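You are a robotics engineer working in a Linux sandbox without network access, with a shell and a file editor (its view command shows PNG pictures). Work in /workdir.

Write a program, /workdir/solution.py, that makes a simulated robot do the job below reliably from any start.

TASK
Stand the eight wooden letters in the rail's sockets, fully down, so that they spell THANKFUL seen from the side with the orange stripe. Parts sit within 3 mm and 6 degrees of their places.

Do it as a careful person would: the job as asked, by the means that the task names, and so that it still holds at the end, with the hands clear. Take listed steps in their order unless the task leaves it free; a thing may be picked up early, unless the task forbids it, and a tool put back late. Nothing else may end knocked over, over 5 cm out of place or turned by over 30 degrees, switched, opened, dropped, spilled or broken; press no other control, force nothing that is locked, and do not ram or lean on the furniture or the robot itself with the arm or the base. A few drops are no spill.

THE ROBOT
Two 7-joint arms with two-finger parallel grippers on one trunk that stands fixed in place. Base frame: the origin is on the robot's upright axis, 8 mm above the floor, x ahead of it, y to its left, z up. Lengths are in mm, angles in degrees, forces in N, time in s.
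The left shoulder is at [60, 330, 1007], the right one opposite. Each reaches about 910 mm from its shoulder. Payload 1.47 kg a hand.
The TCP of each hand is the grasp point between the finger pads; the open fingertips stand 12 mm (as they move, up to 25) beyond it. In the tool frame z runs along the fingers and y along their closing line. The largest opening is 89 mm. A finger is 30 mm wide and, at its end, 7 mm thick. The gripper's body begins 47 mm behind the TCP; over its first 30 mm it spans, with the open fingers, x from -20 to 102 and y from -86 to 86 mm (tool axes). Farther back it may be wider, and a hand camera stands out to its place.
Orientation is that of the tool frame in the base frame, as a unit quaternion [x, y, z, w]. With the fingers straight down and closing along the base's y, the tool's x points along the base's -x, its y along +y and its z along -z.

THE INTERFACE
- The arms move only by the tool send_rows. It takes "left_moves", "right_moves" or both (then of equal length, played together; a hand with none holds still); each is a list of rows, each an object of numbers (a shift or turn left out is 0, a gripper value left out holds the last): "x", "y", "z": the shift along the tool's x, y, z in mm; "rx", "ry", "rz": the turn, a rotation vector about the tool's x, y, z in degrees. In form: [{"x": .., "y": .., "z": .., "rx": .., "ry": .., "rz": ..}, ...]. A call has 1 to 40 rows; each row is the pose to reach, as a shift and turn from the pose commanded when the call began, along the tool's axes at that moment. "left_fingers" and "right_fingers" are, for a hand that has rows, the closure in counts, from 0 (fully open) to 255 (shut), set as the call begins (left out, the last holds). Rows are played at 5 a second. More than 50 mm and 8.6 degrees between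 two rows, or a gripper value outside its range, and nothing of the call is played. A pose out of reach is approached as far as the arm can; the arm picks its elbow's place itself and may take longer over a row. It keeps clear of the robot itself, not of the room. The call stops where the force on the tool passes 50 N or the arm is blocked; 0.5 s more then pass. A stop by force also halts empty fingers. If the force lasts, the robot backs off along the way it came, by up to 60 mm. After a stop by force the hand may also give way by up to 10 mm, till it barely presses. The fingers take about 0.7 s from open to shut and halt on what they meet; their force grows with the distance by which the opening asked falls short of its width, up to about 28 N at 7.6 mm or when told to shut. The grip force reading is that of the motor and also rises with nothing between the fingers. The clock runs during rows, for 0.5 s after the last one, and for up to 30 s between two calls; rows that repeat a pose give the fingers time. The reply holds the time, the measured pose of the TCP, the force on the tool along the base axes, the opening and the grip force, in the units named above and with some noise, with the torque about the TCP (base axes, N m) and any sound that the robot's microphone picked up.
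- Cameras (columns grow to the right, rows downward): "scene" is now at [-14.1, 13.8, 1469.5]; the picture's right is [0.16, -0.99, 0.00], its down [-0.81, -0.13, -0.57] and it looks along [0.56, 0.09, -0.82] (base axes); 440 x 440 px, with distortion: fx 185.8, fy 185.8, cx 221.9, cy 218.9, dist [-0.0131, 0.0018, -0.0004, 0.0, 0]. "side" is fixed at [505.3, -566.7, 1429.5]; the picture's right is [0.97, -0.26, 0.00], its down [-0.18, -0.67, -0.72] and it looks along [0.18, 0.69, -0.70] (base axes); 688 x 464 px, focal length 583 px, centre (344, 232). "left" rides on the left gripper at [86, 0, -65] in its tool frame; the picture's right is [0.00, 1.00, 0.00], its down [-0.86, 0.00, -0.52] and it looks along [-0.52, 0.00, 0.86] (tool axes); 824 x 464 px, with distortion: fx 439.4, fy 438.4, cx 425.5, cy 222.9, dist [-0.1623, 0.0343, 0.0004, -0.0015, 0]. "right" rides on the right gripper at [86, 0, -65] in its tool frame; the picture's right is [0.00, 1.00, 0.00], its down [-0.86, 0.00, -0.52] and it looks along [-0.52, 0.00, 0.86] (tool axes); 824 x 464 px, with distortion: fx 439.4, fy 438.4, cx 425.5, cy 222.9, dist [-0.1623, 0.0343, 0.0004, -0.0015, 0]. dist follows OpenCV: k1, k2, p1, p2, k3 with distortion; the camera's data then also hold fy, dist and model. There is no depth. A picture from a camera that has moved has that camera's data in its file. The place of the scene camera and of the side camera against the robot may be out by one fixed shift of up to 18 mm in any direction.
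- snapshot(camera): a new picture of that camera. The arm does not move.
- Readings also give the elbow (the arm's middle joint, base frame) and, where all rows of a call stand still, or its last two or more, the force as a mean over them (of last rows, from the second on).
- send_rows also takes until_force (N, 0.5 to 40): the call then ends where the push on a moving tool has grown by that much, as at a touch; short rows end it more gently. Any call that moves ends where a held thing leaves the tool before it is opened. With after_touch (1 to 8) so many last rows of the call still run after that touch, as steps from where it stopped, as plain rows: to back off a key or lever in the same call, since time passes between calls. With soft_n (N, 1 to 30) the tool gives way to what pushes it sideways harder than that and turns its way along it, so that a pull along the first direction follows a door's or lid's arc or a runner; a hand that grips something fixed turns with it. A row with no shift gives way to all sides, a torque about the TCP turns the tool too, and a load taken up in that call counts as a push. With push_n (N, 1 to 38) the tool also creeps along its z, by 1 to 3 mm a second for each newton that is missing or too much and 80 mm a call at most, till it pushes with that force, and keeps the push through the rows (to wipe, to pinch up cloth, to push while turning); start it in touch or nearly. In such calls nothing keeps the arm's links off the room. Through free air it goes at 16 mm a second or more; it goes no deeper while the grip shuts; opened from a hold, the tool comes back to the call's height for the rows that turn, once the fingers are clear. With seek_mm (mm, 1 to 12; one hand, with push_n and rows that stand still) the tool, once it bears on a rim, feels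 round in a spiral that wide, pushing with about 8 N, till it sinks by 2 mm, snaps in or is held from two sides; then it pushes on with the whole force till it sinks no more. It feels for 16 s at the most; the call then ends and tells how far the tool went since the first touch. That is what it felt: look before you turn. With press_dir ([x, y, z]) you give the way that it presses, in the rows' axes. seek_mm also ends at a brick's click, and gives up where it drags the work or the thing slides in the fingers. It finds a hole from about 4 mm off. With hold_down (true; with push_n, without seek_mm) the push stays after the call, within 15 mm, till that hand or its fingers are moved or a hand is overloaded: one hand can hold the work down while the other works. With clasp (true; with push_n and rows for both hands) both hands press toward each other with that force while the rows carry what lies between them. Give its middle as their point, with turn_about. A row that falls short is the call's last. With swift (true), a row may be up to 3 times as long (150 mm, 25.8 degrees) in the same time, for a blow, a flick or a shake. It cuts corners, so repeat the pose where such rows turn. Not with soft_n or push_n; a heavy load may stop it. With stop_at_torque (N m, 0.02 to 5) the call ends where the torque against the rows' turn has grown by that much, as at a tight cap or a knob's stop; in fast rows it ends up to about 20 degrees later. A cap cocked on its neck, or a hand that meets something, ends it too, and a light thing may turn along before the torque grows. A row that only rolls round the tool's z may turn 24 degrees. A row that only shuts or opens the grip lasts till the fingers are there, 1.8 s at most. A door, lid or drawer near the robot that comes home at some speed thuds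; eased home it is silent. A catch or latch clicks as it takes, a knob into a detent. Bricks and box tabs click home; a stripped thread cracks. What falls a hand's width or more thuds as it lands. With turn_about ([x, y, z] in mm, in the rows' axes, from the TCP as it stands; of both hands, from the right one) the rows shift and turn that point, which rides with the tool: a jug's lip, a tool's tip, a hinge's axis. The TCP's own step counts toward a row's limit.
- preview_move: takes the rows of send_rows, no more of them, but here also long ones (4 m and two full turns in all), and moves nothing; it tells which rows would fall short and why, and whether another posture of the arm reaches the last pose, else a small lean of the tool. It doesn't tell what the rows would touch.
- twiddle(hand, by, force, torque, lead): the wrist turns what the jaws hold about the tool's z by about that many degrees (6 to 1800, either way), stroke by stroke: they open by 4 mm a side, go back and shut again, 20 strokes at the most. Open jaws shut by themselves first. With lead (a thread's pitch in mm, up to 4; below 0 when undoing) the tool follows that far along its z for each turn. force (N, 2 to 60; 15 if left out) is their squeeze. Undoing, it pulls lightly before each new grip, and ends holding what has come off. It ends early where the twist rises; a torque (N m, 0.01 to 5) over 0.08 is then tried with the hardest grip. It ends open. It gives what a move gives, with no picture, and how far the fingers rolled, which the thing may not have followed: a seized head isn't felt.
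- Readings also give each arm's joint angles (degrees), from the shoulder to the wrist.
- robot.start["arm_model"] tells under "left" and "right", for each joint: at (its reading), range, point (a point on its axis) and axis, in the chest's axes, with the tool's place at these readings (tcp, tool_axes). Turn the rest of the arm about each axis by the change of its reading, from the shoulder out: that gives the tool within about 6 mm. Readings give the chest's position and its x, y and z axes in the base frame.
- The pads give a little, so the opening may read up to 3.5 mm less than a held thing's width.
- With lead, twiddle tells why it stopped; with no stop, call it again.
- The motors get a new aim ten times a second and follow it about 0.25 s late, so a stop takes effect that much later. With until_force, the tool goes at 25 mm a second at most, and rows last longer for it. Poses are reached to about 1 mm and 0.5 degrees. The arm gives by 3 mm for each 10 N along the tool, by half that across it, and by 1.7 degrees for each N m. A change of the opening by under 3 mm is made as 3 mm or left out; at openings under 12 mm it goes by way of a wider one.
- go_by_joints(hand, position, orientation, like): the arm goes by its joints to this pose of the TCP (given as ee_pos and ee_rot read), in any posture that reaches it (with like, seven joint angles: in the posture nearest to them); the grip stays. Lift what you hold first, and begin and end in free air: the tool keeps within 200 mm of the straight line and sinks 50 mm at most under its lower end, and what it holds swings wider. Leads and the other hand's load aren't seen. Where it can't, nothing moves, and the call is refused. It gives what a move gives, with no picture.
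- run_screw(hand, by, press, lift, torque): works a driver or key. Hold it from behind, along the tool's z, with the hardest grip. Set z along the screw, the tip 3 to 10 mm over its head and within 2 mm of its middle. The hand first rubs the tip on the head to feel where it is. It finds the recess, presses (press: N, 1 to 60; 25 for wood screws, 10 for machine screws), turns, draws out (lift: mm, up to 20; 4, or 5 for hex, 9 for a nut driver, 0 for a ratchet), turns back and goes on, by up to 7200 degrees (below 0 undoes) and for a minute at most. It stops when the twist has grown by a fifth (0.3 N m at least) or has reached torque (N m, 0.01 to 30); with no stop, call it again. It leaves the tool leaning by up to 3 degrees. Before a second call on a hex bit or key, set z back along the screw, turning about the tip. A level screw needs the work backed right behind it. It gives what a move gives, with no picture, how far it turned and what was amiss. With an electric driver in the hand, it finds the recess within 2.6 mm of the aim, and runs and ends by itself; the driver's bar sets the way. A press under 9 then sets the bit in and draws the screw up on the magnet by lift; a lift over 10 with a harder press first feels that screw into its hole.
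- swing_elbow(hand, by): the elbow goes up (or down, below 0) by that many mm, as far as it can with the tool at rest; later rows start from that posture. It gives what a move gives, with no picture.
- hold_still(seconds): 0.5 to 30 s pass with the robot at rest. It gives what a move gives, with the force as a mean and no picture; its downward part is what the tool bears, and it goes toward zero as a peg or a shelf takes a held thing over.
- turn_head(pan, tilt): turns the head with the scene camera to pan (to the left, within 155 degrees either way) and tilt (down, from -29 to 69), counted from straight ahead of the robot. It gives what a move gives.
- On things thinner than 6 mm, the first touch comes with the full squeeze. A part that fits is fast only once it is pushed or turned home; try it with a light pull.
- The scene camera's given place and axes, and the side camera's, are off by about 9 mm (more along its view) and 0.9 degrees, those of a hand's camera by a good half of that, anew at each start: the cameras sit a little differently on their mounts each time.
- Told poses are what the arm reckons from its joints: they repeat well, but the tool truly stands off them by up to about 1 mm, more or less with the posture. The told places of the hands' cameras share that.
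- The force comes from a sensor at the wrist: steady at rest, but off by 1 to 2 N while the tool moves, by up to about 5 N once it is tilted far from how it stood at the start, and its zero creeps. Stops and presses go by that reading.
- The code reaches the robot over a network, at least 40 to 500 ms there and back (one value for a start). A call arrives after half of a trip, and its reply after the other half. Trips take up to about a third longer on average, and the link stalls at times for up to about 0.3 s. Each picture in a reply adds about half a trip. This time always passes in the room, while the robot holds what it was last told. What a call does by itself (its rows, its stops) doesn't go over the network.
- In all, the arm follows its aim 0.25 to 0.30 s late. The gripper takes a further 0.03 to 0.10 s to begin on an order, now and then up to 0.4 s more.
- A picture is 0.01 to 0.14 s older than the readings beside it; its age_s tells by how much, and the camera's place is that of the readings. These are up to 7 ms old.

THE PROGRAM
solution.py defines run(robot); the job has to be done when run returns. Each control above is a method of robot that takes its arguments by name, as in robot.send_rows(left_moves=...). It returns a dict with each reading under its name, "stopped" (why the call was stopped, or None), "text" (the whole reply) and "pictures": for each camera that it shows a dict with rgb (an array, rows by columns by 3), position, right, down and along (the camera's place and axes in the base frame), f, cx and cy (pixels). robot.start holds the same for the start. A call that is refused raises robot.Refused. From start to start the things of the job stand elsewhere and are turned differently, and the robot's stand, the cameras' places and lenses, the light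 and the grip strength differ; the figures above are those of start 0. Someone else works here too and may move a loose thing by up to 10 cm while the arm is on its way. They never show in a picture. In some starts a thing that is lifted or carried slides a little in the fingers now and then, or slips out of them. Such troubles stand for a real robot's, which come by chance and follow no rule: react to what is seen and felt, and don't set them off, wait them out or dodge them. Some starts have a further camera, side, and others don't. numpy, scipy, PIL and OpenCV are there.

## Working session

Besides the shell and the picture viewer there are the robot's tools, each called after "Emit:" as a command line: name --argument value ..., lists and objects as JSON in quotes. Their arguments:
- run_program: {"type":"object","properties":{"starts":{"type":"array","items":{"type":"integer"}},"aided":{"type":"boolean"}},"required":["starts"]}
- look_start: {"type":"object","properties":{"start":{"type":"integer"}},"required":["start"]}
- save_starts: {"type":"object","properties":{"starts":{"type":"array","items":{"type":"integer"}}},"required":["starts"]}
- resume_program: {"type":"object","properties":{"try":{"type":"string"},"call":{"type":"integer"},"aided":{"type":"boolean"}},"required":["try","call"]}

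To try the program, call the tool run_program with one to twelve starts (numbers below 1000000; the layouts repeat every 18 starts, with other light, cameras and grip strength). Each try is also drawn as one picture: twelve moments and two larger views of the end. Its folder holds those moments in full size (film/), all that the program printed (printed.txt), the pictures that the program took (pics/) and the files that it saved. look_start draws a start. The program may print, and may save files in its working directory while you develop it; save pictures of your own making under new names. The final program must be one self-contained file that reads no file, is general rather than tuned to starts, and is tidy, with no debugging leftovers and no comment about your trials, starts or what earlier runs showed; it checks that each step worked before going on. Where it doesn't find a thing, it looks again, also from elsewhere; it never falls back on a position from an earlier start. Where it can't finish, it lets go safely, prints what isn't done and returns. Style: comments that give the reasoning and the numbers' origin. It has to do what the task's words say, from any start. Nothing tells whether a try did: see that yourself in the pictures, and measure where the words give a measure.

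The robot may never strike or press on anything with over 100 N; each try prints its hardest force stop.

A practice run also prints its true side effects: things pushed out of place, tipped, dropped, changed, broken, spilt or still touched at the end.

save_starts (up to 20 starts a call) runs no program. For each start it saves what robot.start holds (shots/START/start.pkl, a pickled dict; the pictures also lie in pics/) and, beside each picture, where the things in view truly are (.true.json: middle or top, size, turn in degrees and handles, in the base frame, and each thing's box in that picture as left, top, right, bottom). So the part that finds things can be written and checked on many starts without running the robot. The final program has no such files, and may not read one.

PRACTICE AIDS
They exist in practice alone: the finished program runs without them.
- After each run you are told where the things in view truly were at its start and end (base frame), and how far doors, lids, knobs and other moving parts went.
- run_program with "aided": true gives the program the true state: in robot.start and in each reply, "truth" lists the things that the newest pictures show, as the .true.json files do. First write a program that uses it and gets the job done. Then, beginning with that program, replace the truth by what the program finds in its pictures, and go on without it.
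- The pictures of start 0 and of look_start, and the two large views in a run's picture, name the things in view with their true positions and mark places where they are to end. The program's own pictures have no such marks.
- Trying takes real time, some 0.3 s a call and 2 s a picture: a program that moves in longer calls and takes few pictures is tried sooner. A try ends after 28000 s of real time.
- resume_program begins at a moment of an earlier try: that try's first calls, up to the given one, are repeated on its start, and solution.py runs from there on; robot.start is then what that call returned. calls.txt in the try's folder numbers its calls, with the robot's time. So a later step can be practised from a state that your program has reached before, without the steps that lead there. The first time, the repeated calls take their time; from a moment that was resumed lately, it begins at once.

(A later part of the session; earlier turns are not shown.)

```bash
cd /workdir && cat src/50_arm.py
```

```text
# ---------------------------------------------------------------- the arms

class Mishap(Exception):
    """A step didn't go as planned, so what is known of the table has to be checked."""


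def facing(heading, lean):
    """Fingers down, leaning toward the heading, with the camera on that side."""
    return turn(heading * Z) @ turn(-lean * Y) @ np.diag([1.0, -1, -1])


class Arm:
    WRIST_BACK, WRIST_ASIDE = 247.0, 76.0       # from the TCP to the wrist, by the arm model
    LONGEST = 634.0                             # shoulder to wrist; 649 with a straight elbow
    PLAIN_POSTURE = [10, -10, 0, 130, 0, 30, 0]  # elbow up, wrist unrolled: reaches farthest

    def __init__(self, robot, hand):
        self.robot, self.hand, self.side = robot, hand, SIDE[hand]
        start = robot.start
        self.note(start)
        self.camera = Camera(self.T, start["pictures"][hand])
        self.shoulder = (start["chest position"]
                         + np.dot(start["arm_model"][hand]["point"][0], start["chest axes"]))
        # Both lie high over the floor in front of the table; the berth is out of the other's way.
        self.home = pose(facing(0, 25), self.shoulder + (420, -50 * self.side, 55))
        self.berth = pose(facing(0, 15), self.shoulder + (360, 120 * self.side, 25))

    def note(self, reply):
        """Take over a reply's readings; True if its call ran to the end."""
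        self.T = pose(Rotation.from_quat(reply[self.hand + "_ee_rot"]).as_matrix(),
                      reply[self.hand + "_ee_pos"])
        self.opening = reply[self.hand + "_gripper_width"]
        self.joints = reply[self.hand + "_joint angles"]
        trace('   ', self.hand[0], reply['time'], self.T[:3, 3], self.opening, reply[self.hand + '_ft_force'], np.int32(self.joints), reply['stopped'] or '')  #DEV
        return not reply["stopped"]

    def wrist(self, T):
        return T[..., :3, 3] - self.WRIST_BACK * T[..., :3, 2] - self.shoulder

    def roll(self, T):
        """The arm's heading, and how far from it the camera's side is turned, the lean undone.
        The last joint can't pass the place where the camera faces the shoulder."""
        x, z = T[..., :3, 0], T[..., :3, 2]
        heading = heading_of(self.wrist(T))
        return heading, (heading_of(x + z * x[..., 2:] / (1 - z[..., 2:])) - heading + 180) % 360 - 180

    def strain(self, T):
        """For any number of tool poses: 0 if easy, toward 1 near a limit, infinite beyond it."""
        wrist, z = self.wrist(T), T[..., :3, 2]
        along = (wrist * z).sum(-1)
        stretch = np.hypot(along, norm(wrist - along[..., None] * z) - self.WRIST_ASIDE)
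        shares = np.stack([np.maximum(stretch - 560, 0) / (self.LONGEST - 560),
                           np.maximum(400 - stretch, 0) / 170, np.abs(self.roll(T)[1]) / 140])
        return np.where(shares.max(0) > 1, np.inf, 0.4 * (shares ** 4).sum(0))

    def glide(self, start, goal, pace):
        """Poses from start to goal, at most pace mm apart, rolling the way the wrist can."""
        spins = [sum(self.roll(T)) for T in (start, goal)]
        leans = [unit(np.cross(T[:3, 2], Z)) * np.degrees(np.arccos(min(1, -T[2, 2])))
                 for T in (start, goal)]
        angle = abs(spins[1] - spins[0]) + norm(leans[1] - leans[0])
        count = int(max(apart(start, goal)[0] / pace, angle / min(pace, 8))) + 1
        steps = [np.linspace(*ends, count + 1)[1:] for ends in (leans, spins, (start[:3, 3], goal[:3, 3]))]
        return [pose(turn(lean) @ facing(spin, 0), place) for lean, spin, place in zip(*steps)]

    def rows(self, path):
        rows, last = [], np.zeros(3)
        for T in inverse(self.T) @ np.array(path):
            short = rotvec(T)
            last = min(short, short - 360 * unit(short), key=lambda v: norm(v - last))
            rows.append(dict(zip(("x", "y", "z", "rx", "ry", "rz"), np.r_[T[:3, 3], last].tolist())))
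        return {self.hand + "_moves": rows}

    def can_follow(self, path):
        thinned = path[::-(len(path) // 40 + 1)][::-1]
        text = self.robot.preview_move(**self.rows(thinned))["text"]
        if "fall short" in text: trace('preview', text)  #DEV
        return "fall short" not in text

    def follow(self, path, opening=None, **options):
        """Play the path, under half a turn a call; False if it was stopped."""
        if opening is not None:
            options[self.hand + "_fingers"] = int(np.clip(round(255 * (1 - opening / FULL_OPENING)), 0, 255))
        return all(self.note(self.robot.send_rows(**self.rows(path[i:i + 20]), **options))
                   for i in range(0, len(path), 20))

    def move(self, goal, pace=20, opening=None):
        return self.follow(self.glide(self.T, goal, pace) + [goal], opening)

    def feel(self, goal, pace, force=4):
        """Go toward the goal till the push grows by this force; True if it met something.
        The reading is off by up to 2 N on the move, and the rail slides at a few N."""
        return not self.follow(self.glide(self.T, goal, pace) + [goal], until_force=force)

    def seek(self, radius):
        """Bear down lightly and feel round for a hole."""
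        self.follow([self.T] * 2, push_n=5, seek_mm=radius, press_dir=(-self.T[2, :3]).tolist())

    def at_height(self, z):
        return shift((z - self.T[2, 3]) * Z) @ self.T

    def plumb(self, point, target):
        """Bring a point below the TCP right over the target. Places are reached only to about
        a millimetre, so this is done by a tilt, which is too slight to matter otherwise."""
        for _ in range(3):
            error = (target - apply(self.T, point)) * (1, 1, 0)
            if norm(error) > 1.8:
                self.follow([shift(error) @ self.T] * 2)
            elif norm(error) > 0.2:
                tilt = np.degrees(np.cross(Z, error) / (self.T[2, :3] @ point))
                self.follow([twisted(self.T, np.r_[0, 0, 0, tilt], self.T[:3, 3])] * 2)

    def set_opening(self, opening):
        """The fingers may begin half a second late, and take 0.7 s for their whole stroke."""
        self.follow([self.T] * 3, opening)

    @property
    def parked(self):
        return apart(self.T, self.berth)[0] < 20

    @property
    def tangled(self):
        """Rows can wind the upper arm or the wrist into postures that reach less far."""
        return abs(self.joints[2]) > 70 or abs(self.joints[4]) > 100 or self.joints[5] < -30

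    def untangle(self):
        """Go home in the plain posture. If that is refused, the present one has to do."""
        with contextlib.suppress(self.robot.Refused):
            arrived = self.note(self.robot.go_by_joints(
                hand=self.hand, position=self.home[:3, 3].tolist(), like=self.PLAIN_POSTURE,
                orientation=Rotation.from_matrix(self.home[:3, :3]).as_quat().tolist()))
            if not arrived:
                raise Mishap(f"the {self.hand} arm was stopped on its way home")

    def viewpoint(self, target, heading, lean, distance):
        """The tool pose that aims the camera at the target, leaning more where reach needs it."""
        for lean in range(lean, 76, 3):
            R = facing(heading, lean)
            T = pose(R, target - R @ (CAMERA_PLACE + distance * CAMERA_AXIS))
            if self.strain(T) < 0.3 or norm(self.wrist(T)) < self.LONGEST:
                return T
        return None

    def look(self):
        picture = self.robot.snapshot(camera=self.hand)["pictures"][self.hand]
        keep(self, picture)  #DEV
        return View(picture, self.camera, self.opening)
```

```bash
cd /workdir && cat src/70_job.py | head -420
```

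```text
# ---------------------------------------------------------------- the job

class Job:
    # Views of each hand's half of the table: the aim (out to that side, toward the robot, from
    # the rail's middle), the heading (outward), the lean and the distance. Their spread of
    # directions is what fixes the cameras' mounts, and lets them see behind every letter.
    SURVEY = ((235, 95, 0, 33, 310), (150, 50, 45, 25, 260), (30, 60, -55, 42, 270), (110, 45, -15, 54, 290))
    OVER_LETTERS = 82       # the hand travels above any letter, wherever that may have been put

    def __init__(self, robot):
        self.troubles = Mishap, robot.Refused
        self.arms = [Arm(robot, hand) for hand in HANDS]
        self.scene = None
        self.grips = {}
        self.load = None                        # (letter, grip) while a hand holds one
        self.shunned = collections.Counter()    # failures of each (arm, grip)
        self.surveys = 0
        JOB.append(self)  #DEV

    # ---- getting about

    def lifts(self, path):
        """How far each pose must rise for the hand and its load to pass over everything."""
        desk = self.scene.desk
        heights = self.scene.heights(self.load and self.load[0].name)
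        heights = cv2.dilate(heights, cv2.getStructuringElement(cv2.MORPH_ELLIPSE, (15, 15)))
        if self.load:
            letter, grip = self.load
            box = letter.scale * lattice(letter.shape.low, letter.shape.high, 10)
            points = np.r_[hand_points(grip.width), apply(inverse(grip.T), box)]
            heights += np.where(heights > 0, 22, 12)    # it may slide down by the pads' depth
        else:
            points = np.r_[hand_points(FULL_OPENING), hand_points(20)]
            heights = np.maximum(heights + 12, self.OVER_LETTERS)
        placed = [apply(T, points) for T in path]
        return np.array([max(0, (desk.level + desk.read(heights, p) - p[:, 2]).max()) for p in placed])

    def raised(self, T):
        return shift(self.lifts([T])[0] * Z) @ T

    def route(self, arm, start, goal, bow=0):
        """Up, across (bowed toward the rail by so many mm) and down. A letter is carried
        gently and no higher than it has to be."""
        pace = 22 if self.load else 44
        across = [start] + arm.glide(start, goal, pace)
        bows = bow * np.sqrt(1 - np.linspace(-1, 1, len(across)) ** 2)
        across = [shift(aside * self.scene.desk.T[:3, 1]) @ T for aside, T in zip(bows, across)]
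        lifts = self.lifts(across)
        lifts = np.minimum(np.maximum.accumulate(lifts), np.maximum.accumulate(lifts[::-1])[::-1])
        # The arm lags and cuts corners, so each rise comes early and each descent late,
        # and the first corner gets a row of its own.
        lifts = ndimage.maximum_filter1d(lifts, 3 if self.load else 5)
        across = [shift(lift * Z) @ T for lift, T in zip(lifts, across)]
        corners = [start, across[0], *across, goal]
        return [T for a, b in zip(corners, corners[1:]) for T in arm.glide(a, b, pace + 4)] + [goal]

    def exposure(self, path):
        """The risk that a letter which slips out on this path goes over the table's edge or
        behind the rail. It tumbles about as far as its middle falls, plus half its length."""
        desk, (letter, grip) = self.scene.desk, self.load
        places = np.array([letter.at(T @ inverse(grip.T)).centre for T in path])
        room = desk.read(desk.distance_to(~desk.on_table | (desk.local[..., 1] > 10)), places)
        return (0.03 + np.maximum(1 - room / (places[:, 2] - desk.level + HEIGHT / 2), 0) ** 2).sum()

    def travel(self, arm, goal):
        """Go to the goal, or as near above it as is free; False if it is out of reach."""
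        for other in self.arms:
            if other is not arm:
                self.park(other)
        goal = self.raised(goal)
        paths = [self.route(arm, arm.T, goal)]
        if self.load and apart(arm.T, goal)[0] > 80:
            paths += [self.route(arm, arm.T, goal, bow) for bow in (-75, -50, -25, 25, 50)]
            trace('  exposure', np.array([self.exposure(p) for p in paths]))  #DEV
            paths.sort(key=self.exposure)
        path = next(filter(arm.can_follow, paths), None)
        if not self.load and (arm.tangled or not path):
            self.go_home(arm)
            path = next(filter(arm.can_follow, [self.route(arm, arm.T, goal)]), None)
        if path and not arm.follow(path, None if self.load else FULL_OPENING):
            raise Mishap(f"the {self.load[0].name} slipped out of the fingers" if self.load and arm.opening < 5
                         else f"the {arm.hand} arm was stopped on its way")
        return bool(path)

    def withdraw(self, arm, goal):
        if not arm.follow(self.route(arm, arm.T, goal)):
            raise Mishap(f"the {arm.hand} arm was stopped as it withdrew")

    def go_home(self, arm):
        """A move by the joints swings wide, so it begins only away from the table."""
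        if self.scene:
            self.withdraw(arm, arm.home)
        arm.untangle()

    def park(self, arm):
        if not arm.parked:
            if arm.tangled:
                self.go_home(arm)
            self.withdraw(arm, arm.berth)

    # ---- looking

    def look(self, arm):
        view = arm.look()
        view.palette = Palette(view, self.scene.desk.front)
        return view

    def look_at(self, arm, aim, heading, lean, distance):
        """A list of the view toward an aim in the desk's frame; empty if that is out of reach."""
        desk = self.scene.desk
        T = arm.viewpoint(apply(desk.T, aim), heading_of(desk.T[:3, 1]) + heading, lean, distance)
        return [self.look(arm)] if T is not None and self.travel(arm, T) else []

    def find_rail(self):
        """The rail's pose to about a centimetre, from two places high above."""
        sightings = {}
        for (heading, lean), arm in itertools.product(((-12, 55), (-40, 55), (15, 50), (-15, 30)), self.arms):
            self.go_home(arm)
            arm.move(pose(facing(heading * arm.side, lean), arm.home[:3, 3] + 50 * X))
            view = arm.look()
            rail = rail_in_view(view)
            if rail:
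                sightings[view] = rail
            if len(sightings) == 2:
                return calibrate(sightings)
        raise Mishap("the rail wasn't found")

    def survey(self):
        """Look the whole table over, each time from somewhat other places, and map it anew."""
        old = self.scene = self.scene or Scene(self.find_rail())
        changes = np.random.default_rng(self.surveys).uniform(-1, 1, (len(self.SURVEY), 3))
        changes *= np.multiply((60, 35, 15), self.surveys > 0)
        self.surveys += 1
        views = [view for arm in sorted(self.arms, key=lambda arm: arm.parked)
                 for (out, near, heading, lean, distance), change in zip(self.SURVEY, changes)
                 for view in self.look_at(arm, (-arm.side * (out + change[0]), change[1] - near, 0),
                                          arm.side * (heading + change[2]), lean, distance)]
        rail = rail_again(old.rail, views, old.riders()) if self.grips else self.measure_kit(views)
        if not rail:
            raise Mishap("the rail doesn't show")
        old.move_rail(rail)
        self.scene = Scene(rail)
        self.scene.take_stock(views, list(old.letters.values()))

    def measure_kit(self, views):
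        """Calibrate on the rail while it is empty, and lay out the grips for its size."""
        sightings = {view: rail_in_view(view, self.scene.rail) for view in views}
        sightings = {view: rail for view, rail in sightings.items() if rail}
        rail = len(sightings) >= 5 and calibrate(sightings)
        if rail: trace('rail', len(sightings), len(views), rail.T[:3, 3], heading_of(rail.T[:3, 0]), rail.scale * 400, edge_score(rail, views))  #DEV
        if not rail or edge_score(rail, views) < 0.68:      # a true fit gets 0.8 or more
            self.scene = Scene(self.find_rail())
            return None
        self.grips = {name: grips_for(name, rail.scale) for name in WORD}
        return rail

    def confirm(self, letter, view):
        """The letter's pose by a close view, which the scene takes over."""
        score, letter = refitted(letter, [view], self.scene.bodies(letter.name), BY_COLOUR)
        if score < SURE - 0.05:
            raise Mishap(f"the {letter.name} isn't where it should be")
        self.scene.letters[letter.name] = letter
        return letter

    def track_rail(self, view, others):
        """Follow the loose rail; gives its shift since it was last seen, or None if it is gone."""
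        rail = fit(self.scene.rail, [view], ON_TABLE, WIDE, others)
        trace('  rail', edge_score(rail, [view], others), (rail.T - self.scene.rail.T)[:3, 3], apart(rail.T, self.scene.rail.T)[1])  #DEV
        if edge_score(rail, [view], others) < 0.5:
            return None
        change = rail.T @ inverse(self.scene.rail.T)
        self.scene.move_rail(rail)
        return change

    def check_grip(self, view):
        """Correct the grip by the picture. Between the pads a letter can only slide and swivel;
        the farther it seems to have gone, the more plainly that has to show."""
        letter, grip = self.load
        pads = view.tool @ shift((tip_reach(grip.width) - 8) * Z)
        expected = view.tool @ inverse(grip.T)

        def rate(swivel, slide, spread, radii):
            guess = letter.at(pads @ pose(turn(swivel * Y), slide) @ inverse(pads) @ expected)
            fitted = fit(guess, [view], spread, radii, frame=pads)
            doubt = min(sum(apart(fitted.T, expected, MIDDLE)) / 120, 0.15)
            return letter_score(fitted, [view], by_colour=BY_COLOUR) - doubt, fitted

        # If it hasn't slid, its distance is known better than one picture could tell.
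        score, held = rate(0, 0 * Z, (1, 0.7, 0.1, 0.5, 0.5, 0.5), (6, 4, 3, 2))
        s0 = score  #DEV
        swivels = (0, -8, 8) + (-18, 18, -30, 30, -45, 45, -60, 60, -80, 80) * bool(score < SURE)
        slipped = max((rate(swivel, slide, (4, 0.7, 4, 0.5, 6, 0.5), (24, 16) + WIDE)
                       for swivel in swivels for slide in (0 * Z, 8 * Z, 6 * X, -6 * X)), key=SCORE)
        if slipped[0] > max(score + 0.04, SURE - 0.08):
            score, held = slipped
        d = inverse(pads) @ held.T @ inverse(expected) @ pads; trace('  in hand', letter.name, s0, slipped[0], d[:3, 3], rotvec(d))  #DEV
        self.load = letter, grip.at(inverse(held.T) @ view.tool)
        return score, held

    # ---- handling

    def approach(self, step):
        """Go over the letter, in a posture from which the whole step is in reach."""
        arm, grip, letter = step.arm, step.grip, self.scene.letters[step.name]
        taking, leaving = letter.T @ grip.T, step.goal @ grip.T
        for afresh in (False, True):
            if afresh:
                self.go_home(arm)
            if self.travel(arm, taking) and arm.can_follow(self.route(arm, taking, leaving)):
                return True
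        return False

    def pick(self, step):
        """Take the letter; False, with nothing touched, if the plan has to be made anew."""
        arm, grip, name = step.arm, step.grip, step.name
        planned = self.scene.letters[name]
        if not self.approach(step):
            return False
        letter = self.confirm(planned, self.look(arm))
        if max(apart(letter.T, planned.T, MIDDLE)) > 6:
            return False
        goal = letter.T @ grip.T
        way_in = unit(Z - goal[2, 1] * goal[:3, 1])     # from above, but parallel to the pads
        above = shift(way_in * (arm.T[2, 3] - goal[2, 3]) / way_in[2]) @ goal
        arm.move(above, opening=grip.opening)
        if arm.feel(goal, 4):
            if apart(arm.T, goal)[0] > 4:
                raise Mishap(f"the fingers met something on their way to the {name}")
            arm.move(shift(4 * Z) @ arm.T)      # they touched the table, and lengthen as they shut
        arm.set_opening(0)
        if abs(arm.opening - grip.width) > 4.5:
            raise Mishap(f"the fingers didn't close on the {name} as they should")
        self.load = letter, grip
        return True

    def bring(self, arm, goal):
        """Carry the letter as near above this pose as is free, and take a picture there."""
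        if not self.travel(arm, goal @ self.load[1].T):
            raise Mishap(f"the {self.load[0].name}'s place is out of reach")
        return self.look(arm)

    def tool_for(self, arm, goal):
        """The tool's pose that has the held letter at the goal, even if it has slid."""
        letter, grip = self.load
        tool = goal @ grip.T
        lowest = apply(tool, grip.points)[:, 2].min() - self.scene.desk.level
        if (arm.opening < 5 or tool[2, 2] > -0.5 or lowest < -4
                or self.scene.gap(apply(tool, HAND_POINTS), self.scene.bodies(letter.name)) <= 0):
            raise Mishap(f"the {letter.name} has slipped")
        return tool

    def let_go(self, arm, margin):
        arm.set_opening(arm.opening + margin)
        self.load = None

    def look_back(self, arm):
        arm.move(self.raised(shift(30 * Z) @ arm.T), 10)
        arm.follow([arm.T], FULL_OPENING)
        return self.look(arm)

    def set_down(self, arm, goal):
        """Lower the held letter till the table bears it."""
        letter = self.load[0]
        self.check_grip(self.bring(arm, goal))
        tool = self.tool_for(arm, goal)
        self.travel(arm, tool)
        if not arm.feel(shift(6 * Z) @ tool, 4):
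            arm.feel(shift(-6 * Z) @ tool, 1.5, 3)
        trace('  set down', letter.name, (arm.T - tool)[:3, 3])  #DEV
        if arm.T[2, 3] - tool[2, 3] > 12:
            raise Mishap(f"something is in the way where the {letter.name} should be set down")
        self.let_go(arm, 12)
        self.scene.letters[letter.name] = letter.at(goal)
        self.confirm(letter.at(goal), self.look_back(arm))

    def line_up(self, arm, goal):
        """The socket's pose, measured anew together with the letter's in the hand. From a little
        short of the socket one picture shows both, so the errors of camera and arm cancel."""
        scene, (letter, grip) = self.scene, self.load
        back = -40 * scene.desk.T[:3, 1] - (not grip.by_flanks) * 30 * (goal @ grip.T)[:3, 0] * (1, 1, 0)
        view = self.bring(arm, shift(back + 26 * Z) @ goal)
        score, held = self.check_grip(view)
        if score < SURE - 0.17:
            raise Mishap(f"the {letter.name} sits askew in the fingers")
        change = self.track_rail(view, scene.bodies(letter.name)[1:] + [held])
        if change is None:
            raise Mishap("the rail isn't where it was")
        return change @ goal

    def enter_socket(self, arm, goal, insist):
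        """Get the held letter's foot into the socket's mouth; False if it stays on the rim."""
        letter, grip = self.load
        tool, sole = self.tool_for(arm, goal), inverse(grip.T)[:3, 3]
        depth = SOCKET[2] * letter.scale
        rim = tool[2, 3] + depth
        if not self.travel(arm, tool) or arm.feel(shift((depth + 3) * Z) @ tool, 4):
            trace('  met something', (arm.T - tool)[:3, 3])  #DEV
            return False
        # Play and bevel forgive nearly a millimetre. Tries beside that only touch lightly,
        # since bearing on the rim swivels the letter and drags the rail.
        for aside in ((0, 0, 0), (0, 1, 0), (0, -1, 0), (1, 0, 0), (-1, 0, 0)):
            arm.plumb(sole, apply(goal, aside))
            e = apply(arm.T, sole) - apply(goal, aside)  #DEV
            if arm.feel(arm.at_height(rim - 6), 0.8, 3) and insist and arm.opening > 5:
                trace('  peck', letter.name, 9, 0, apply(arm.T, sole) - goal[:3, 3], e[:2])  #DEV
                arm.seek(3)
            trace('  peck', letter.name, *aside[:2], apply(arm.T, sole) - apply(goal, aside), e[:2])  #DEV
            if arm.opening < 5:
                raise Mishap(f"the {letter.name} slipped out of the fingers")
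            # On the rim, the bevel and the give of pads and arm can feign a depth of 3 mm.
            entered = arm.T[2, 3] < rim - 4.2
            if entered or insist:
                return entered
            arm.move(arm.at_height(rim + 2.5), 3)
        return False

    def press_home(self, arm, letter):
        """Push on the letter's head with the fingertips; gives how far it then stands proud."""
        head = letter.scale * np.array([x for x, z in GLYPHS[letter.name][0] if z == HEIGHT])
        opening = max(np.ptp(head) - 14, 0)
        middle = apply(letter.T, ((head.min() + head.max()) / 2, 0, HEIGHT * letter.scale))
        tool = shift(middle - apply(arm.T, (-14, 0, tip_reach(opening)))) @ arm.T   # their lower corners
        arm.move(arm.at_height(tool[2, 3] + 16), 10)
        arm.move(shift(18 * Z) @ tool, 10, opening)
        arm.feel(shift(-6 * Z) @ tool, 2)
        return arm.T[2, 3] - tool[2, 3]

    def seat(self, arm, goal):
        letter, spare = self.load[0], self.load[1].spare
        for insist in (False, bool(spare), True):
            goal = self.line_up(arm, goal)
            if self.enter_socket(arm, goal, insist):
                break
        else:
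            raise Mishap(f"the {letter.name} didn't find its socket")
        floor = (goal @ self.load[1].T)[2, 3]
        arm.feel(arm.at_height(floor + (spare or -5)), 1.5, 6)
        proud = arm.T[2, 3] - floor
        trace('  floor', proud)  #DEV
        self.let_go(arm, 4 if spare else 10)
        self.scene.letters[letter.name] = letter.at(goal)
        if spare:
            proud = self.press_home(arm, letter.at(goal))
            trace('  pressed', proud)  #DEV
        view = self.look_back(arm)
        self.track_rail(view, self.scene.bodies()[1:])
        letter = self.scene.letters[letter.name]
        # From above, touch tells the depth better than the picture does.
        if max(apart(self.confirm(letter, view).T, letter.T, MIDDLE)) < 4.5 and -3.5 < proud < 2.2:
            self.scene.letters[letter.name] = letter
        if not self.scene.seated(letter.name):
            raise Mishap(f"the {letter.name} doesn't seem to be fully down")

    def carry_out(self, step):
        self.shunned[step.arm, step.grip] += 1      # till it has worked
        if not self.pick(step):
            return False
        (self.seat if step.into_socket else self.set_down)(step.arm, step.goal)
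        self.shunned[step.arm, step.grip] -= 1
        return True

    def free_hand(self, step):
        """After a mishap: put down what the hand still holds, and lift it clear."""
        arm = step.arm
        arm.follow([arm.T] * 2)         # emptied fingers take a moment to shut
        if self.load and arm.opening > 5:
            origin = self.load[0].T @ step.grip.T
            aside = plan(self.scene, step.name, self.arms, self.grips[step.name], self.shunned, 6,
                         (arm, self.load[1]))
            if aside:
                with contextlib.suppress(*self.troubles):
                    self.set_down(arm, aside.goal)
            if self.load:               # however it hangs, there was room where it came from
                with contextlib.suppress(*self.troubles):
                    self.travel(arm, shift(30 * Z) @ origin)
                arm.feel(shift((origin[2, 3] - arm.T[2, 3] - 25) * Z) @ arm.T, 3)
        self.load = None
        arm.set_opening(max(step.grip.opening, arm.opening + 6))
        arm.move(self.raised(arm.T), 10)

    def next_step(self):
        """Easy letters go first, which makes room for turning the others."""
        scene = self.scene
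        waiting = [name for name in scene.letters if not scene.seated(name) and not scene.blocked(name)]
        first = first_comers(scene, self.arms, self.grips)
        due = [name for name in waiting if not first & neighbours(name)]
        for names, most_moves, limit in ((due, 1, 2.1), (due, 5, np.inf), (waiting, 5, np.inf)):
            steps = [plan(scene, name, self.arms, self.grips[name], self.shunned, most_moves) for name in names]
            steps = [step for step in steps if step and step.cost < limit]
            if steps:
                return min(steps, key=lambda step: step.cost)
        return None

    def work(self):
        """True once a fresh survey shows every letter in its socket."""
        stale, fruitless = True, 0
        for _ in range(60):         # an untroubled job takes some 15 steps
            step = None
            try:
                if stale:
                    fruitless += 1
                    if fruitless > 6:
                        break
                    self.survey()
                    if len(self.scene.riders()) == len(WORD):
                        return True
                step = self.next_step()
                if step: trace('STEP', step.name, describe(step.arm, step.grip, self.scene.letters[step.name].T, step.goal), step.into_socket)  #DEV
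                stale = step is None
                if step and self.carry_out(step):
                    fruitless = 0
            except self.troubles as trouble:
                print(f"Looking again: {trouble}.")
                trace('MISHAP', trouble)  #DEV
                stale = True
                if step:
                    self.free_hand(step)
        return False
```

```bash
cd /workdir && tail -16 src/70_job.py; cat src/30_letters.py src/40_desk.py
```

```text
                    self.free_hand(step)
        return False


def run(robot):
    job = Job(robot)
    done = job.work()
    if job.scene:
        for arm in job.arms:
            with contextlib.suppress(*job.troubles):
                job.withdraw(arm, arm.berth)
    if done:
        print(f"Done: {WORD} stands in the rail.")
    else:
        left_out = [name for name in WORD if not (job.scene and job.scene.seated(name))]
        print("Not done:", f"{', '.join(left_out)} not seated." if left_out else "the last check.")

# ---------------------------------------------------------------- finding the letters

# Mean and spread of (log red/green, log green/blue, log brightness), each against the table
# in the same picture, which cancels the camera's exposure and colour cast.
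COLOURS = {
    "T": ((0.70, 0.85, -0.55), (0.16, 0.35, 0.45)),
    "H": ((0.14, 0.25, 0.05), (0.06, 0.10, 0.40)),
    "A": ((-0.15, 0.66, -0.75), (0.10, 0.18, 0.50)),
    "N": ((1.13, 0.22, -0.90), (0.22, 0.25, 0.45)),
    "K": ((0.33, 1.30, -0.55), (0.10, 0.35, 0.45)),
    "F": ((0.12, 0.11, 0.15), (0.05, 0.07, 0.30)),
    "U": ((-0.57, 0.06, -0.75), (0.17, 0.12, 0.45)),
    "L": ((0.11, 0.06, -0.45), (0.04, 0.06, 0.40)),
    "wood": ((0.32, 0.20, -1.00), (0.12, 0.13, 0.50)),
    "table": ((-0.01, -0.01, -0.10), (0.04, 0.06, 0.35)),
}
GLYPH_MIDDLE = np.array([0, 0, (FOOT + HEIGHT) / 2])
# The faces that a letter can rest on: sole, back, front, either flank, head.
RESTS = [turn(v) for v in (0 * X, -90 * X, 90 * X, 90 * Y, -90 * Y, 180 * X)]
SURE = 0.5              # in letter_score, true poses get 0.65 to 0.9 and other things under 0.45
BY_COLOUR = 0.3         # where a letter is expected anyway, shade and glare on its paint count less


class Palette:
    """How much each pixel of a view looks like each paint, like bare wood or like the table."""

    def __init__(self, view, table_points):
        samples = view.sample(view.project(table_points[view.shows(table_points)]))
        if len(samples) >= 30:
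            # Whatever stands on the table is nearly always redder than it.
            redness = (samples[:, 0] + 12) / (samples[:, 1] + 12)
            view.camera.table_colour = np.median(samples[redness <= np.quantile(redness, 0.8)], 0)
        light = np.log(cv2.GaussianBlur(view.rgb, (0, 0), 1) + 12) - np.log(view.camera.table_colour + 12)
        self.features = np.float32(light @ [[1, 0, 1 / 3], [-1, 1, 1 / 3], [0, -1, 1 / 3]])
        self.rivals = {name: self.density(name) for name in ("table", "wood")}
        self.maps = {}

    def density(self, name):
        mean, spread = np.float32(COLOURS[name])
        return (1 + np.square((self.features - mean) / spread).sum(-1) / 8) ** -5

    def __getitem__(self, name):
        if name not in self.maps:
            own = self.density(name)
            rivals = sum(density for other, density in self.rivals.items() if other != name)
            self.maps[name] = own / (own + 0.7 * rivals + 0.025)
        return self.maps[name]


def letter_score(letter, views, others=(), by_colour=1.0):
    """0 to 1: edges where the letter's should be, and its paint and wood between them."""
    shares = []
    for name, spots in ((letter.name, letter.shape.paint), ("wood", letter.shape.wood)):
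        values = [view.sample(view.project(view.visible_spots(letter, spots, others)[0]),
                              view.palette[name]) for view in views]
        shares.append(min(1, np.concatenate(values + [[0.5] * 3]).mean() / 0.55))
    return edge_score(letter, views, others) * (shares[0] * (0.5 + 0.5 * shares[1])) ** by_colour


def paint_spots(name, views, desk, others):
    """Places over the table where the views agree on this letter's paint, likeliest first."""
    space, points = desk.space, desk.space[desk.search_area]
    doubt, voters = 0.5, 0.01
    for view in views:
        pixels = view.project(points)
        seen = view.sample(pixels, view.clear)
        # Another thing may hide the paint, but bare table seen through a point rules it out.
        doubt += seen * (1 - view.sample(pixels, view.palette[name])
                         + 3 * view.sample(pixels, view.palette["table"]) ** 4)
        voters += 1.0 * seen
    for body in others:
        own = body.to_own(points)
        doubt[((own > body.shape.low - 3) & (own < body.shape.high + 3)).all(-1)] = np.inf
    votes = np.zeros(space.shape[:-1])
    votes[desk.search_area] = np.exp(-3 * doubt / voters)
    votes = ndimage.gaussian_filter(votes, (1.5, 1.5, 1), mode="constant")
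    votes /= 1 + (norm(space - desk.T[:3, 3]) / 400) ** 8      # other kits lie farther out
    while votes.max() > 0.002:
        place = space[np.unravel_index(votes.argmax(), votes.shape)]
        yield place
        # Whatever larger thing has this colour here shouldn't use up the next turns too.
        votes *= np.clip((norm(space - place) - 30) / 50, 0, 1)


def best_views(views, place, others, count):
    """The nearest views that show most of what is around this place."""
    around = place + lattice((-25, -25, -8), (25, 25, 16), 25)
    worth = [view.shows(around, others).mean() ** 2 / norm(view.eye - place) for view in views]
    return [views[i] for i in np.argsort(worth)[::-1][:count] if worth[i] > 0]


def guesses(starts, shifts, views, others):
    """For each starting pose, the shift at which it covers most of its colours; best first."""
    place = starts[0].to_base(GLYPH_MIDDLE)
    slides = [(view.project(place + shifts) - view.project(place))[:, None] for view in views]
    rated = []
    for letter in starts:
        gain = np.zeros(len(shifts))
        for view, slide in zip(views, slides):
            for name, spots in ((letter.name, letter.shape.paint[::3]), ("wood", letter.shape.wood)):
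                points, facing = view.visible_spots(letter, spots, others)
                gain += (view.sample(view.project(points) + slide, view.palette[name]) - 0.35) @ facing
        rated.append((gain.max(), letter.at(shift(shifts[gain.argmax()]) @ letter.T)))
    return [letter for _, letter in sorted(rated, key=lambda pair: -pair[0])]


def resting(name, R, place, level, scale):
    """The letter turned by R, its painted part over the place, its lowest point at that level."""
    letter = Body(name, pose(R, place - R @ GLYPH_MIDDLE * scale), scale)
    return letter.at(shift((level - letter.corners[:, 2].min()) * Z) @ letter.T)


def letter_at(name, place, views, rail, others, leaning=False):
    """The best pose for this letter near a place, and its score. It is tried squarely at rest
    on the table or the rail, or else leaning in any way."""
    views = best_views(views, place, others, 4)
    others = [body for body in others if body is rail or norm(body.centre - place) < 150]
    if leaning:
        turns = Rotation.random(500 if name in SYMMETRIC else 1000, random_state=0).as_matrix()
        groups = [[Body(name, pose(R, place - R @ GLYPH_MIDDLE * rail.scale), rail.scale) for R in turns]]
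        shifts, spread, count = lattice((-12, -12, -12), (12, 12, 12), 4), ANYHOW, 20
    else:
        rests = [(R, 0) for R in RESTS]
        if (np.abs(rail.to_own(place)) < rail.shape.high + 25)[:2].all():
            rests += [(np.eye(3), RAIL[2] - SOCKET[2])] + [(R, RAIL[2]) for R in RESTS]
        groups = ([resting(name, turn(yaw * Z) @ R, place, rail.to_base(level * Z)[2], rail.scale)
                   for yaw in range(0, 180 if name in SYMMETRIC and abs(R[2, 2]) > 0.5 else 360, 15)]
                  for R, level in rests)
        shifts, spread, count = lattice((-24, -24, 0), (24, 24, 0), 3), ON_TABLE, 4
    # A wooden floor behind it can lure the colours to a wrong rest, so each gets its own tries.
    rated = []
    for starts in groups:
        fits = [fit(letter, views, spread, others=others)
                for letter in guesses(starts, shifts, views[:3], others)[:count]]
        rated += [(letter_score(letter, views, others), letter) for letter in fits]
        if max(rated, key=SCORE)[0] > SURE + 0.2:
            break
    return refitted(max(rated, key=SCORE)[1], views, others)


def refitted(letter, views, others, by_colour=1.0):
    """The score and the refined pose of a letter that should be about where it is said to be."""
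    views = best_views(views, letter.centre, others, 4)
    spread = LEVEL if np.abs(letter.T[2, :3]).max() > 0.999 else ANYHOW
    rated = []
    # Colours barely tell a letter's back from its front, so the other way round is tried too.
    for yaw, radii in itertools.product((0,) if letter.name in SYMMETRIC else (0, 180), (NEAR, WIDE)):
        fitted = fit(letter.at(letter.T @ pose(turn(yaw * Z))), views, spread, radii, others)
        rated.append((letter_score(fitted, views, others, by_colour) - 0.05 * bool(yaw), fitted))
    best = max(rated, key=SCORE); trace('  refit', letter.name, np.array([r[0] for r in rated]), best[1].centre, best[1].centre - letter.centre, apart(best[1].T, letter.T)[1])  #DEV
    return max(rated, key=SCORE)

# ---------------------------------------------------------------- a map of the table

class Desk:
    """The table from above: where it is bare, and how high the other things on it reach.
    Its frame lies under the rail as first seen, with y pointing away from the robot."""
    CELL = 2.0
    LOW, HIGH = np.array([-520.0, -360.0]), np.array([560.0, 280.0])

    def __init__(self, rail):
        self.T = rail.T @ pose(turn((0 if rail.T[0, 1] > 0 else 180) * Z))
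        self.level = rail.T[2, 3]
        self.front = apply(self.T, lattice((-260, -170, 0), (300, -40, 0), 8))
        self.size = tuple(np.int32((self.HIGH - self.LOW) / self.CELL) + 1)
        self.local = lattice((*self.LOW, 0), (*self.HIGH, 0), self.CELL).reshape(*self.size, 3)
        self.points = apply(self.T, self.local)
        self.bare = np.zeros(self.size, bool)
        self.on_table = np.ones(self.size, bool)
        self.clutter = np.zeros(self.size, np.float32)
        self.space = self.points[::3, ::3, None] + np.arange(9, 80, 8)[:, None] * Z
        self.search_area = self.on_table[::3, ::3]

    def distance_to(self, mask):
        return cv2.distanceTransform(np.uint8(~mask), cv2.DIST_L2, 5) * self.CELL

    def opened(self, mask, radius):
        """The mask without its parts that are too narrow for a disc of this radius."""
        return self.distance_to(self.distance_to(~mask) > radius) <= radius

    def carve(self, views, rail):
        """Wherever a picture shows bare table, nothing stands along that line of sight."""
        blue = {view: cv2.erode(np.uint8(view.palette["table"] > 0.8) * view.clear, np.ones((3, 3)))
                for view in views}
        votes = sum(1.0 * view.sample(view.project(self.points), blue[view]) for view in views)
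        voters = sum(view.shows(self.points, [rail]) for view in views)
        labels, _ = ndimage.label(self.opened(votes > 0.34 * voters, 5))
        sizes = np.bincount(labels[labels > 0], minlength=2)
        self.bare = (labels > 0) & (sizes[labels] >= 0.2 * sizes.max())
        self.on_table = self.footprint(np.r_[self.points[self.bare], rail.corners])
        heights = np.arange(0, 61, 6)
        columns = self.points[self.on_table & ~self.bare][:, None] + heights[:, None] * Z
        empty = np.zeros(columns.shape[:-1], bool) | (heights == heights[-1])
        for view in views:
            ray = columns - view.eye
            behind = view.eye + ray * (self.level - view.eye[2]) / ray[..., 2:]
            empty |= (view.sample(view.project(columns), blue[view]) > 0) & self.read(self.bare, behind)
        top = np.zeros(self.size)
        top[self.on_table & ~self.bare] = heights[empty.argmax(-1)]
        # What is too broad for a letter or a spool is either the floor, or something that may
        # be tall, like the boards that lean back behind the rail: take it as a steep slope.
        from_rail = self.distance_to(self.footprint(rail.corners))
        floor = (self.distance_to(~self.on_table) < 6) & (self.local[..., 1] < 45)
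        unknown = ~(self.bare | floor) & (from_rail > 14)
        tall = self.opened(unknown, 50) & unknown
        slope = np.minimum(30 + 2 * self.distance_to(~tall), 300)
        self.clutter = np.float32(np.where(tall, slope, top * unknown))
        self.search_area = (self.on_table & (self.distance_to(tall) > 30) | (from_rail < 1))[::3, ::3]

    def cells(self, points):
        return (apply(inverse(self.T), points)[..., :2] - self.LOW) / self.CELL

    def footprint(self, points):
        hull = cv2.convexHull(np.int32(np.round(self.cells(points)[:, ::-1])))
        return cv2.fillConvexPoly(np.zeros(self.size, np.uint8), hull, 1) > 0

    def account_for(self, letter):
        """This much of the clutter is a letter, which is followed on its own."""
        near = self.distance_to(self.footprint(letter.corners)) < 14
        self.clutter[near] = 0
        self.bare |= near & self.on_table

    def read(self, grid, points):
        cells = np.clip(np.round(self.cells(points)).astype(int), 0, np.subtract(self.size, 1))
        return grid[cells[..., 0], cells[..., 1]]
```

```bash
cd /workdir && cat src/60_plan.py; cat ed.py; cat src/90_dev.py
```

```text
# ---------------------------------------------------------------- what is where

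class Scene:
    """The rail, the letters that have been found, and the map of everything else."""

    def __init__(self, rail):
        self.rail, self.desk, self.letters = rail, Desk(rail), {}

    def bodies(self, without=None):
        return [self.rail] + [letter for name, letter in self.letters.items() if name != without]

    def take_stock(self, views, expected):
        """Map the table and find the letters, of which some are expected at known poses."""
        for view in views:
            view.palette = Palette(view, self.desk.front)
        self.desk.carve(views, self.rail)
        bodies = [self.rail] + expected
        rated = [refitted(letter, views, [body for body in bodies if body is not letter], BY_COLOUR)
                 for letter in expected]
        self.admit(rated, SURE + 0.2)
        # Each round looks harder for those still missing, and knows better what hides what.
        for count, leaning in ((3, False), (10, False), (4, True)):
            rated += [letter_at(name, place, views, self.rail, self.bodies(), leaning)
                      for name in WORD if name not in self.letters
                      for place in itertools.islice(paint_spots(name, views, self.desk, self.bodies()), count)]
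            self.admit(rated, SURE if leaning else SURE + 0.12)
        for letter in self.letters.values():
            self.desk.account_for(letter)

    def admit(self, rated, least):
        """One pale letter can pass for another, so each place goes to the one that fits best."""
        for score, letter in sorted(rated, key=SCORE, reverse=True):
            if score > least and letter.name not in self.letters and all(
                    norm(letter.centre - other.centre) > 16 for other in self.letters.values()):
                self.letters[letter.name] = letter
                trace('  admit', letter.name, score, letter.centre, rotvec(letter.T))  #DEV

    def seats(self, name):
        """The letter's right poses. The reader looks along the rail's y, so x runs with the word."""
        floor = self.rail.to_base((SOCKET_X[WORD.index(name)], 0, RAIL[2] - SOCKET[2]))
        return [pose(self.rail.T[:3, :3] @ turn(yaw * Z), floor)
                for yaw in ((0, 180) if name in SYMMETRIC else (0,))]

    def nearest_seat(self, letter):
        return min(self.seats(letter.name), key=lambda seat: apart(seat, letter.T)[1])

    def seated(self, name):
        """The socket holds a foot to half a millimetre, so at this depth and about this place
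        the letter can only be in it. Of the 3 mm allowed, one is kept for the cameras' error."""
        if name not in self.letters:
            return False
        error = inverse(self.nearest_seat(self.letters[name])) @ self.letters[name].T
        return error[2, 3] < 2 and norm(error[:3, 3]) < 5 and norm(rotvec(error)) < 6

    def riders(self):
        return [self.letters[name] for name in WORD if self.seated(name)]

    def blocked(self, name):
        """Whether another letter stands in the way down to this one's socket."""
        shaft = lattice(LetterShape.low, LetterShape.high + HEIGHT * Z, 8) * self.rail.scale
        return self.gap(apply(self.seats(name)[0], shaft), self.bodies(name)[1:]) < 2

    def move_rail(self, rail):
        """What sits in the rail goes with it."""
        for letter in self.riders():
            self.letters[letter.name] = letter.at(rail.T @ inverse(self.rail.T) @ self.nearest_seat(letter))
        self.rail = rail

    def gap(self, points, bodies):
        """How near the points come to these bodies or to the other things on the table."""
        heights = self.desk.read(self.desk.clutter, points)
        over_clutter = (points[:, 2] - self.desk.level - heights)[heights > 0].min(initial=np.inf)
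        return min([over_clutter] + [body.distance(points).min() for body in bodies])

    def heights(self, without):
        """The map's heights with the rail and the letters drawn in."""
        heights = self.desk.clutter.copy()
        for body in self.bodies(without):
            cells = self.desk.footprint(body.corners)
            heights[cells] = np.maximum(heights[cells], body.corners[:, 2].max() - self.desk.level)
        return heights

    def free_spots(self, name):
        """Roomy places in front of the rail to set this letter down, each with a cost."""
        desk = self.desk
        room = np.minimum(desk.distance_to(self.heights(name) > 0), desk.distance_to(~desk.on_table) - 10)
        room[(desk.local[..., 1] > 0) | ~desk.bare] = 0
        detour = sum(norm(desk.points - place)
                     for place in (self.letters[name].centre, self.seats(name)[0][:3, 3]))
        # A lying letter reaches 37 mm from its middle, and the fingers need room beside it.
        cost = np.where(room > 30, detour / 1500 + np.square(np.maximum(70 - room, 0) / 45), np.inf)
        for _ in range(10):
            cell = np.unravel_index(cost.argmin(), cost.shape)
            if np.isfinite(cost[cell]):
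                yield desk.points[cell], cost[cell]
                cost[norm(desk.points - desk.points[cell]) < 55] = np.inf


# ---------------------------------------------------------------- grips and plans

# Where a grip can put a letter: on the table, also in a socket with room round it, or in any.
TABLE, FREE_SOCKET, ANY_SOCKET = range(3)
# Some grips have to let go this far above the socket's floor, where it already guides the foot.
SPARE = 7


class Grip:
    """The tool's pose in a letter's frame, and the width between the pads."""

    def __init__(self, T, width, cost, use, spare=0):
        self.T, self.width, self.cost, self.use, self.spare = T, width, cost, use, spare
        self.by_flanks = abs(T[0, 1]) > 0.7
        self.opening = width + 14       # on the way in: ample for an error of 2 mm, yet slim
        self.points = np.r_[hand_points(self.opening), hand_points(width)[len(HAND_POINTS):]]

    def at(self, T):
        return Grip(T, self.width, self.cost, self.use, self.spare)


def leaning_along(axis, lean, offset, height, camera=1):
    """Fingertips that lean along a letter's axis, end at this offset along it and this height,
    and have the camera above (1) or below (-1) them."""
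    return pose(facing(heading_of(axis), lean) @ np.diag([camera, camera, 1]), offset * axis + height * Z)


def grip_table(scale):
    """Each grip as the fingertips' pose in the letter's frame, its cost, use and spare.
    Costs express risk; one more pick and place costs 1. A pad reaches 16 mm to either side."""
    top, face = HEIGHT * scale, THICK / 2 * scale
    for lean in (0, 10, 18, 25, 31, 36, 45, 54, 70, 90, 105, 120, 135):
        sin, cos = np.sin(np.radians(lean)), np.cos(np.radians(lean))
        if lean <= 36:
            # The more the hand leans, the more the camera looks at the letter's head alone.
            blind = (max(lean - 15, 0) / 25) ** 2
            # By the faces is the firmest hold, and its pads pass before and behind the neighbours.
            yield leaning_along(X, lean, 13 * sin, top - 22), blind, ANY_SOCKET
            # Only by the flanks can the hand lean forward to reach a far socket.
            yield leaning_along(Y, lean, 10 * sin, top - 18), 0.1 + blind / 3, FREE_SOCKET
            yield leaning_along(Y, lean, 16 * cos - 7, FOOT * scale + 2 + 16 * sin), 0.2 + blind / 3, FREE_SOCKET
            # By the ends of the foot, the fingers stop over the rail.
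            corner = SOCKET[2] * scale - SPARE
            yield leaning_along(Y, lean, 13 * cos - 6, corner + 13 * sin), 0.7 + blind / 3, FREE_SOCKET, SPARE
            # Only the last 3 mm of a finger fit the 9 mm between two letters.
            corner = top - SPARE - 3
            yield leaning_along(Y, lean, 4, corner + 13 * sin / cos), 1.1 + blind / 3, ANY_SOCKET, SPARE
        if 0 < lean <= 25:
            yield leaning_along(X, lean, 13 * sin, top - 22, -1), 0.0, TABLE
            yield leaning_along(Y, lean, 10 * sin, top - 18, -1), 0.1, TABLE
        if lean >= 36:
            # For letters that lie: the pad's leading corner stays 3 to 5 mm off the table.
            for camera, height in itertools.product((1, -1), (top - 14, 15)):
                yield leaning_along(X, lean, 2 * face - 4 - 16 * abs(cos), height, camera), 0.1, TABLE
                yield leaning_along(Y, lean, face - 3 - 16 * abs(cos), height, camera), 0.15, TABLE
    # By head and sole, for a letter that lies alongside something.
    for slant, up in itertools.product(range(-75, 91, 15), (Z, -Z)):
        along = turn(slant * Z) @ Y
        depth = max(face - 3 - 16 * abs(np.tan(np.radians(slant))), -6) * (abs(slant) < 50)
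        yield pose(np.c_[np.cross(up, along), up, along], top / 2 * Z + depth * along), 0.5, TABLE


def grips_for(name, scale):
    grips, outline, normals = [], scale * SHAPES[name].points, SHAPES[name].normals
    for (tips, cost, *use), yaw in itertools.product(grip_table(scale), (0, 180)):
        tips = pose(turn(yaw * Z)) @ tips
        x, y, z = apply(inverse(tips), outline).T
        between = (np.abs(x) < 15) & (z < 0)
        if between.sum() < 12 or z.min() < -62:     # too little to hold, or against the palm
            continue
        low, high = y[between].min(), y[between].max()
        # What bears on a point or a short line may swivel, and between slopes it also twists.
        near_tips = between & (z > -38)
        bearing = min((near_tips & (np.abs(y - end) < 0.3)).sum() for end in (low, high))
        squarely = (np.abs(normals @ tips[:3, 1]) > 0.99).any(1) & (np.minimum(y - low, high - y) < 0.3)
        if bearing:
            hidden = high - low < 15                # fingers this close leave nothing to see
            risk = 0.5 / np.sqrt(bearing) + hidden + 2 * (not (near_tips & squarely).any())
            T = tips @ shift((0, (low + high) / 2, -tip_reach(high - low)))
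            grips.append(Grip(T, high - low, cost + risk, *use))
    return grips


def crowding(scene, letter, grip, in_socket):
    """The cost of holding the letter so at its pose: infinite where the hand doesn't fit."""
    points = grip.points
    if in_socket and grip.use == ANY_SOCKET:        # such pads are laid out to spare the neighbours
        points = points[points[:, 2] < -10]
    gap = scene.gap(apply(letter.T @ grip.T, points), scene.bodies(letter.name))
    return np.inf if gap < 1.5 else 0.6 * max(1 - gap / 12, 0) ** 2


def table_poses(scene, name):
    """Where the letter could be set down for a new grip, each with a cost."""
    letter = scene.letters[name]
    rests = RESTS[:1] if letter.T[2, 2] > 0.99 else RESTS[:5]
    for (spot, cost), rest, yaw in itertools.product(scene.free_spots(name), rests, range(0, 360, 15)):
        yield resting(name, turn(yaw * Z) @ rest, spot, scene.desk.level, letter.scale).T, cost


def neighbours(name):
    index = WORD.index(name)
    return set(WORD[max(index - 1, 0):index + 2]) - {name}


def first_comers(scene, arms, grips):
    """The letters to seat before their neighbours, so that the most of them get a deep grip."""
    gains = {}
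    for name in WORD:
        if not any(map(scene.seated, {name} | neighbours(name))):
            free, tight = (min([5] + [grip.cost + arm.strain(seat @ grip.T) for grip in grips[name]
                                      if grip.use == use for seat in scene.seats(name) for arm in arms])
                           for use in (FREE_SOCKET, ANY_SOCKET))
            gains[name] = tight - free - 0.3        # a small gain isn't worth a fixed order
    choices = [set(names) for count in range(5) for names in itertools.combinations(gains, count)]
    return max((names for names in choices if not any(names & neighbours(name) for name in names)),
               key=lambda names: sum(gains[name] for name in names))


Step = collections.namedtuple("Step", "cost name arm grip goal into_socket")


def plan(scene, name, arms, grips, shunned, most_moves, held=None):
    """The first step of the cheapest chain of picks and places that seats the letter, or None.
    Poses of the letter are linked by the grips that an arm can take at both. If it is held
    already (arm, grip), the chain begins by setting it down on the table."""
    letter, seats = scene.letters[name], scene.seats(name)
    stops = [(letter.T, 0)] + [(seat, 0) for seat in seats]
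    stops += list(table_poses(scene, name)) if most_moves > 1 else []
    poses, tolls = map(np.array, zip(*stops))
    is_seat = (0 < np.arange(len(poses))) & (np.arange(len(poses)) <= len(seats))
    in_socket = is_seat.copy()
    in_socket[0] = not held and letter.T[2, 2] > 0.99 and scene.rail.distance(letter.to_base(2 * Z)) == 0
    grips = grips + [held[1]] if held else grips

    tools = poses[:, None] @ np.array([grip.T for grip in grips])
    upright = -tools[..., 2, 2]
    lowest = np.stack([(tools[:, k, 2, :3] @ grip.points.T).min(1) for k, grip in enumerate(grips)], 1)
    # Beyond a lean of 55 degrees the forearm comes down among the things on the table.
    usable = (upright > 0.57) & (lowest + tools[..., 2, 3] > scene.desk.level + 1)
    usable[is_seat] &= [grip.use != TABLE for grip in grips]
    cost = np.full((*usable.shape, len(arms)), np.inf)
    cost[usable] = np.stack([arm.strain(tools[usable]) + 1.5 * (1 - upright[usable]) ** 2 for arm in arms], 1)
    cost[0] += [[0.5 * shunned[arm, grip] for arm in arms] for grip in grips]
    checked = ~np.isfinite(cost).any(-1)
    if held:
        cost[0], checked[0] = np.inf, True
        cost[0, -1, arms.index(held[0])] = 0
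    fares = 1 + np.array([[grip.cost] for grip in grips])

    # Room is dear to check, so on the table that is done only for the chain that leads.
    doubtful = np.argwhere(~checked[:1 + len(seats)])
    while True:
        for stop, k in doubtful:
            cost[stop, k] += crowding(scene, letter.at(poses[stop]), grips[k], in_socket[stop])
            checked[stop, k] = True
        to_go = [np.where(is_seat, 0, np.inf)]
        onward = []
        for _ in range(most_moves):
            onward.append(fares + (cost + to_go[-1][:, None, None]).min(0))
            to_go.append(np.where(is_seat, 0, tolls + (cost + onward[-1]).min((1, 2))))
        if not np.isfinite(to_go[-1][0]):
            return None
        chain, stop = [], 0
        for moves_left in reversed(range(most_moves)):
            if not is_seat[stop]:
                k, a = np.unravel_index((cost[stop] + onward[moves_left]).argmin(), cost.shape[1:])
                chain.append((stop, k, a, (cost[:, k, a] + to_go[moves_left]).argmin()))
                stop = chain[-1][-1]
        doubtful = {(stop, k) for start, k, _, end in chain for stop in (start, end) if not checked[stop, k]}
        if not doubtful:
            _, k, a, end = chain[0]
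            trace('  plan', name, round(to_go[-1][0], 2), [describe(arms[a], grips[k], poses[s], poses[e]) for s, k, a, e in chain])  #DEV
            return Step(to_go[-1][0], name, arms[a], grips[k], poses[end], is_seat[end])
p='/workdir/src/'
def sub(f,*pairs):
    s=open(p+f).read()
    for a,b in zip(pairs[::2],pairs[1::2]):
        assert s.count(a)==1,(f,a,s.count(a)); s=s.replace(a,b)
    open(p+f,'w').write(s)
def between(f,a,b,new):
    s=open(p+f).read(); i=s.index(a); j=s.index(b,i) if b else len(s); open(p+f,'w').write(s[:i]+new+s[j:])


import pickle, time
np.set_printoptions(precision=2, suppress=True, linewidth=200)
LOG = []
TRACE_FILE = ['log.txt']
COUNT = [0]
def trace(*a):
    s = ' '.join(f'{x:.2f}' if isinstance(x, float) else str(x) for x in a)
    if TRACE_FILE[0] is None: print(s)
    elif TRACE_FILE[0]: open(TRACE_FILE[0], 'a').write(s + '\n')
def keep(arm, picture):
    COUNT[0] += 1
    d = dict(picture, rgb=cv2.imencode('.png', np.asarray(picture['rgb']))[1], hand=arm.hand, opening=arm.opening, told=arm.camera.told, correction=arm.camera.correction, table=arm.camera.table_colour)
    sc = JOB[0].scene if JOB else None
    if sc: d.update(rail=(sc.rail.T, sc.rail.scale), letters={n: b.T for n, b in sc.letters.items()})
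    pickle.dump(d, open('views.pkl', 'ab'))
    trace('  picture', COUNT[0] - 1)
JOB = []
def describe(arm, grip, A, B):
    lean = np.degrees(np.arccos(np.clip(-grip.T[2, 2], -1, 1)))
    f = lambda T: '%.0f,%.0f/t%.0f r%.0f' % (*T[:2, 3], np.degrees(np.arccos(min(1, -T[2, 2]))), arm.roll(T)[1])
    return f"{arm.hand[0]} {'W' if grip.by_flanks else 'T'}{lean:.0f}{'tfa'[grip.use]} {f(A @ grip.T)}>{f(B @ grip.T)}"
```

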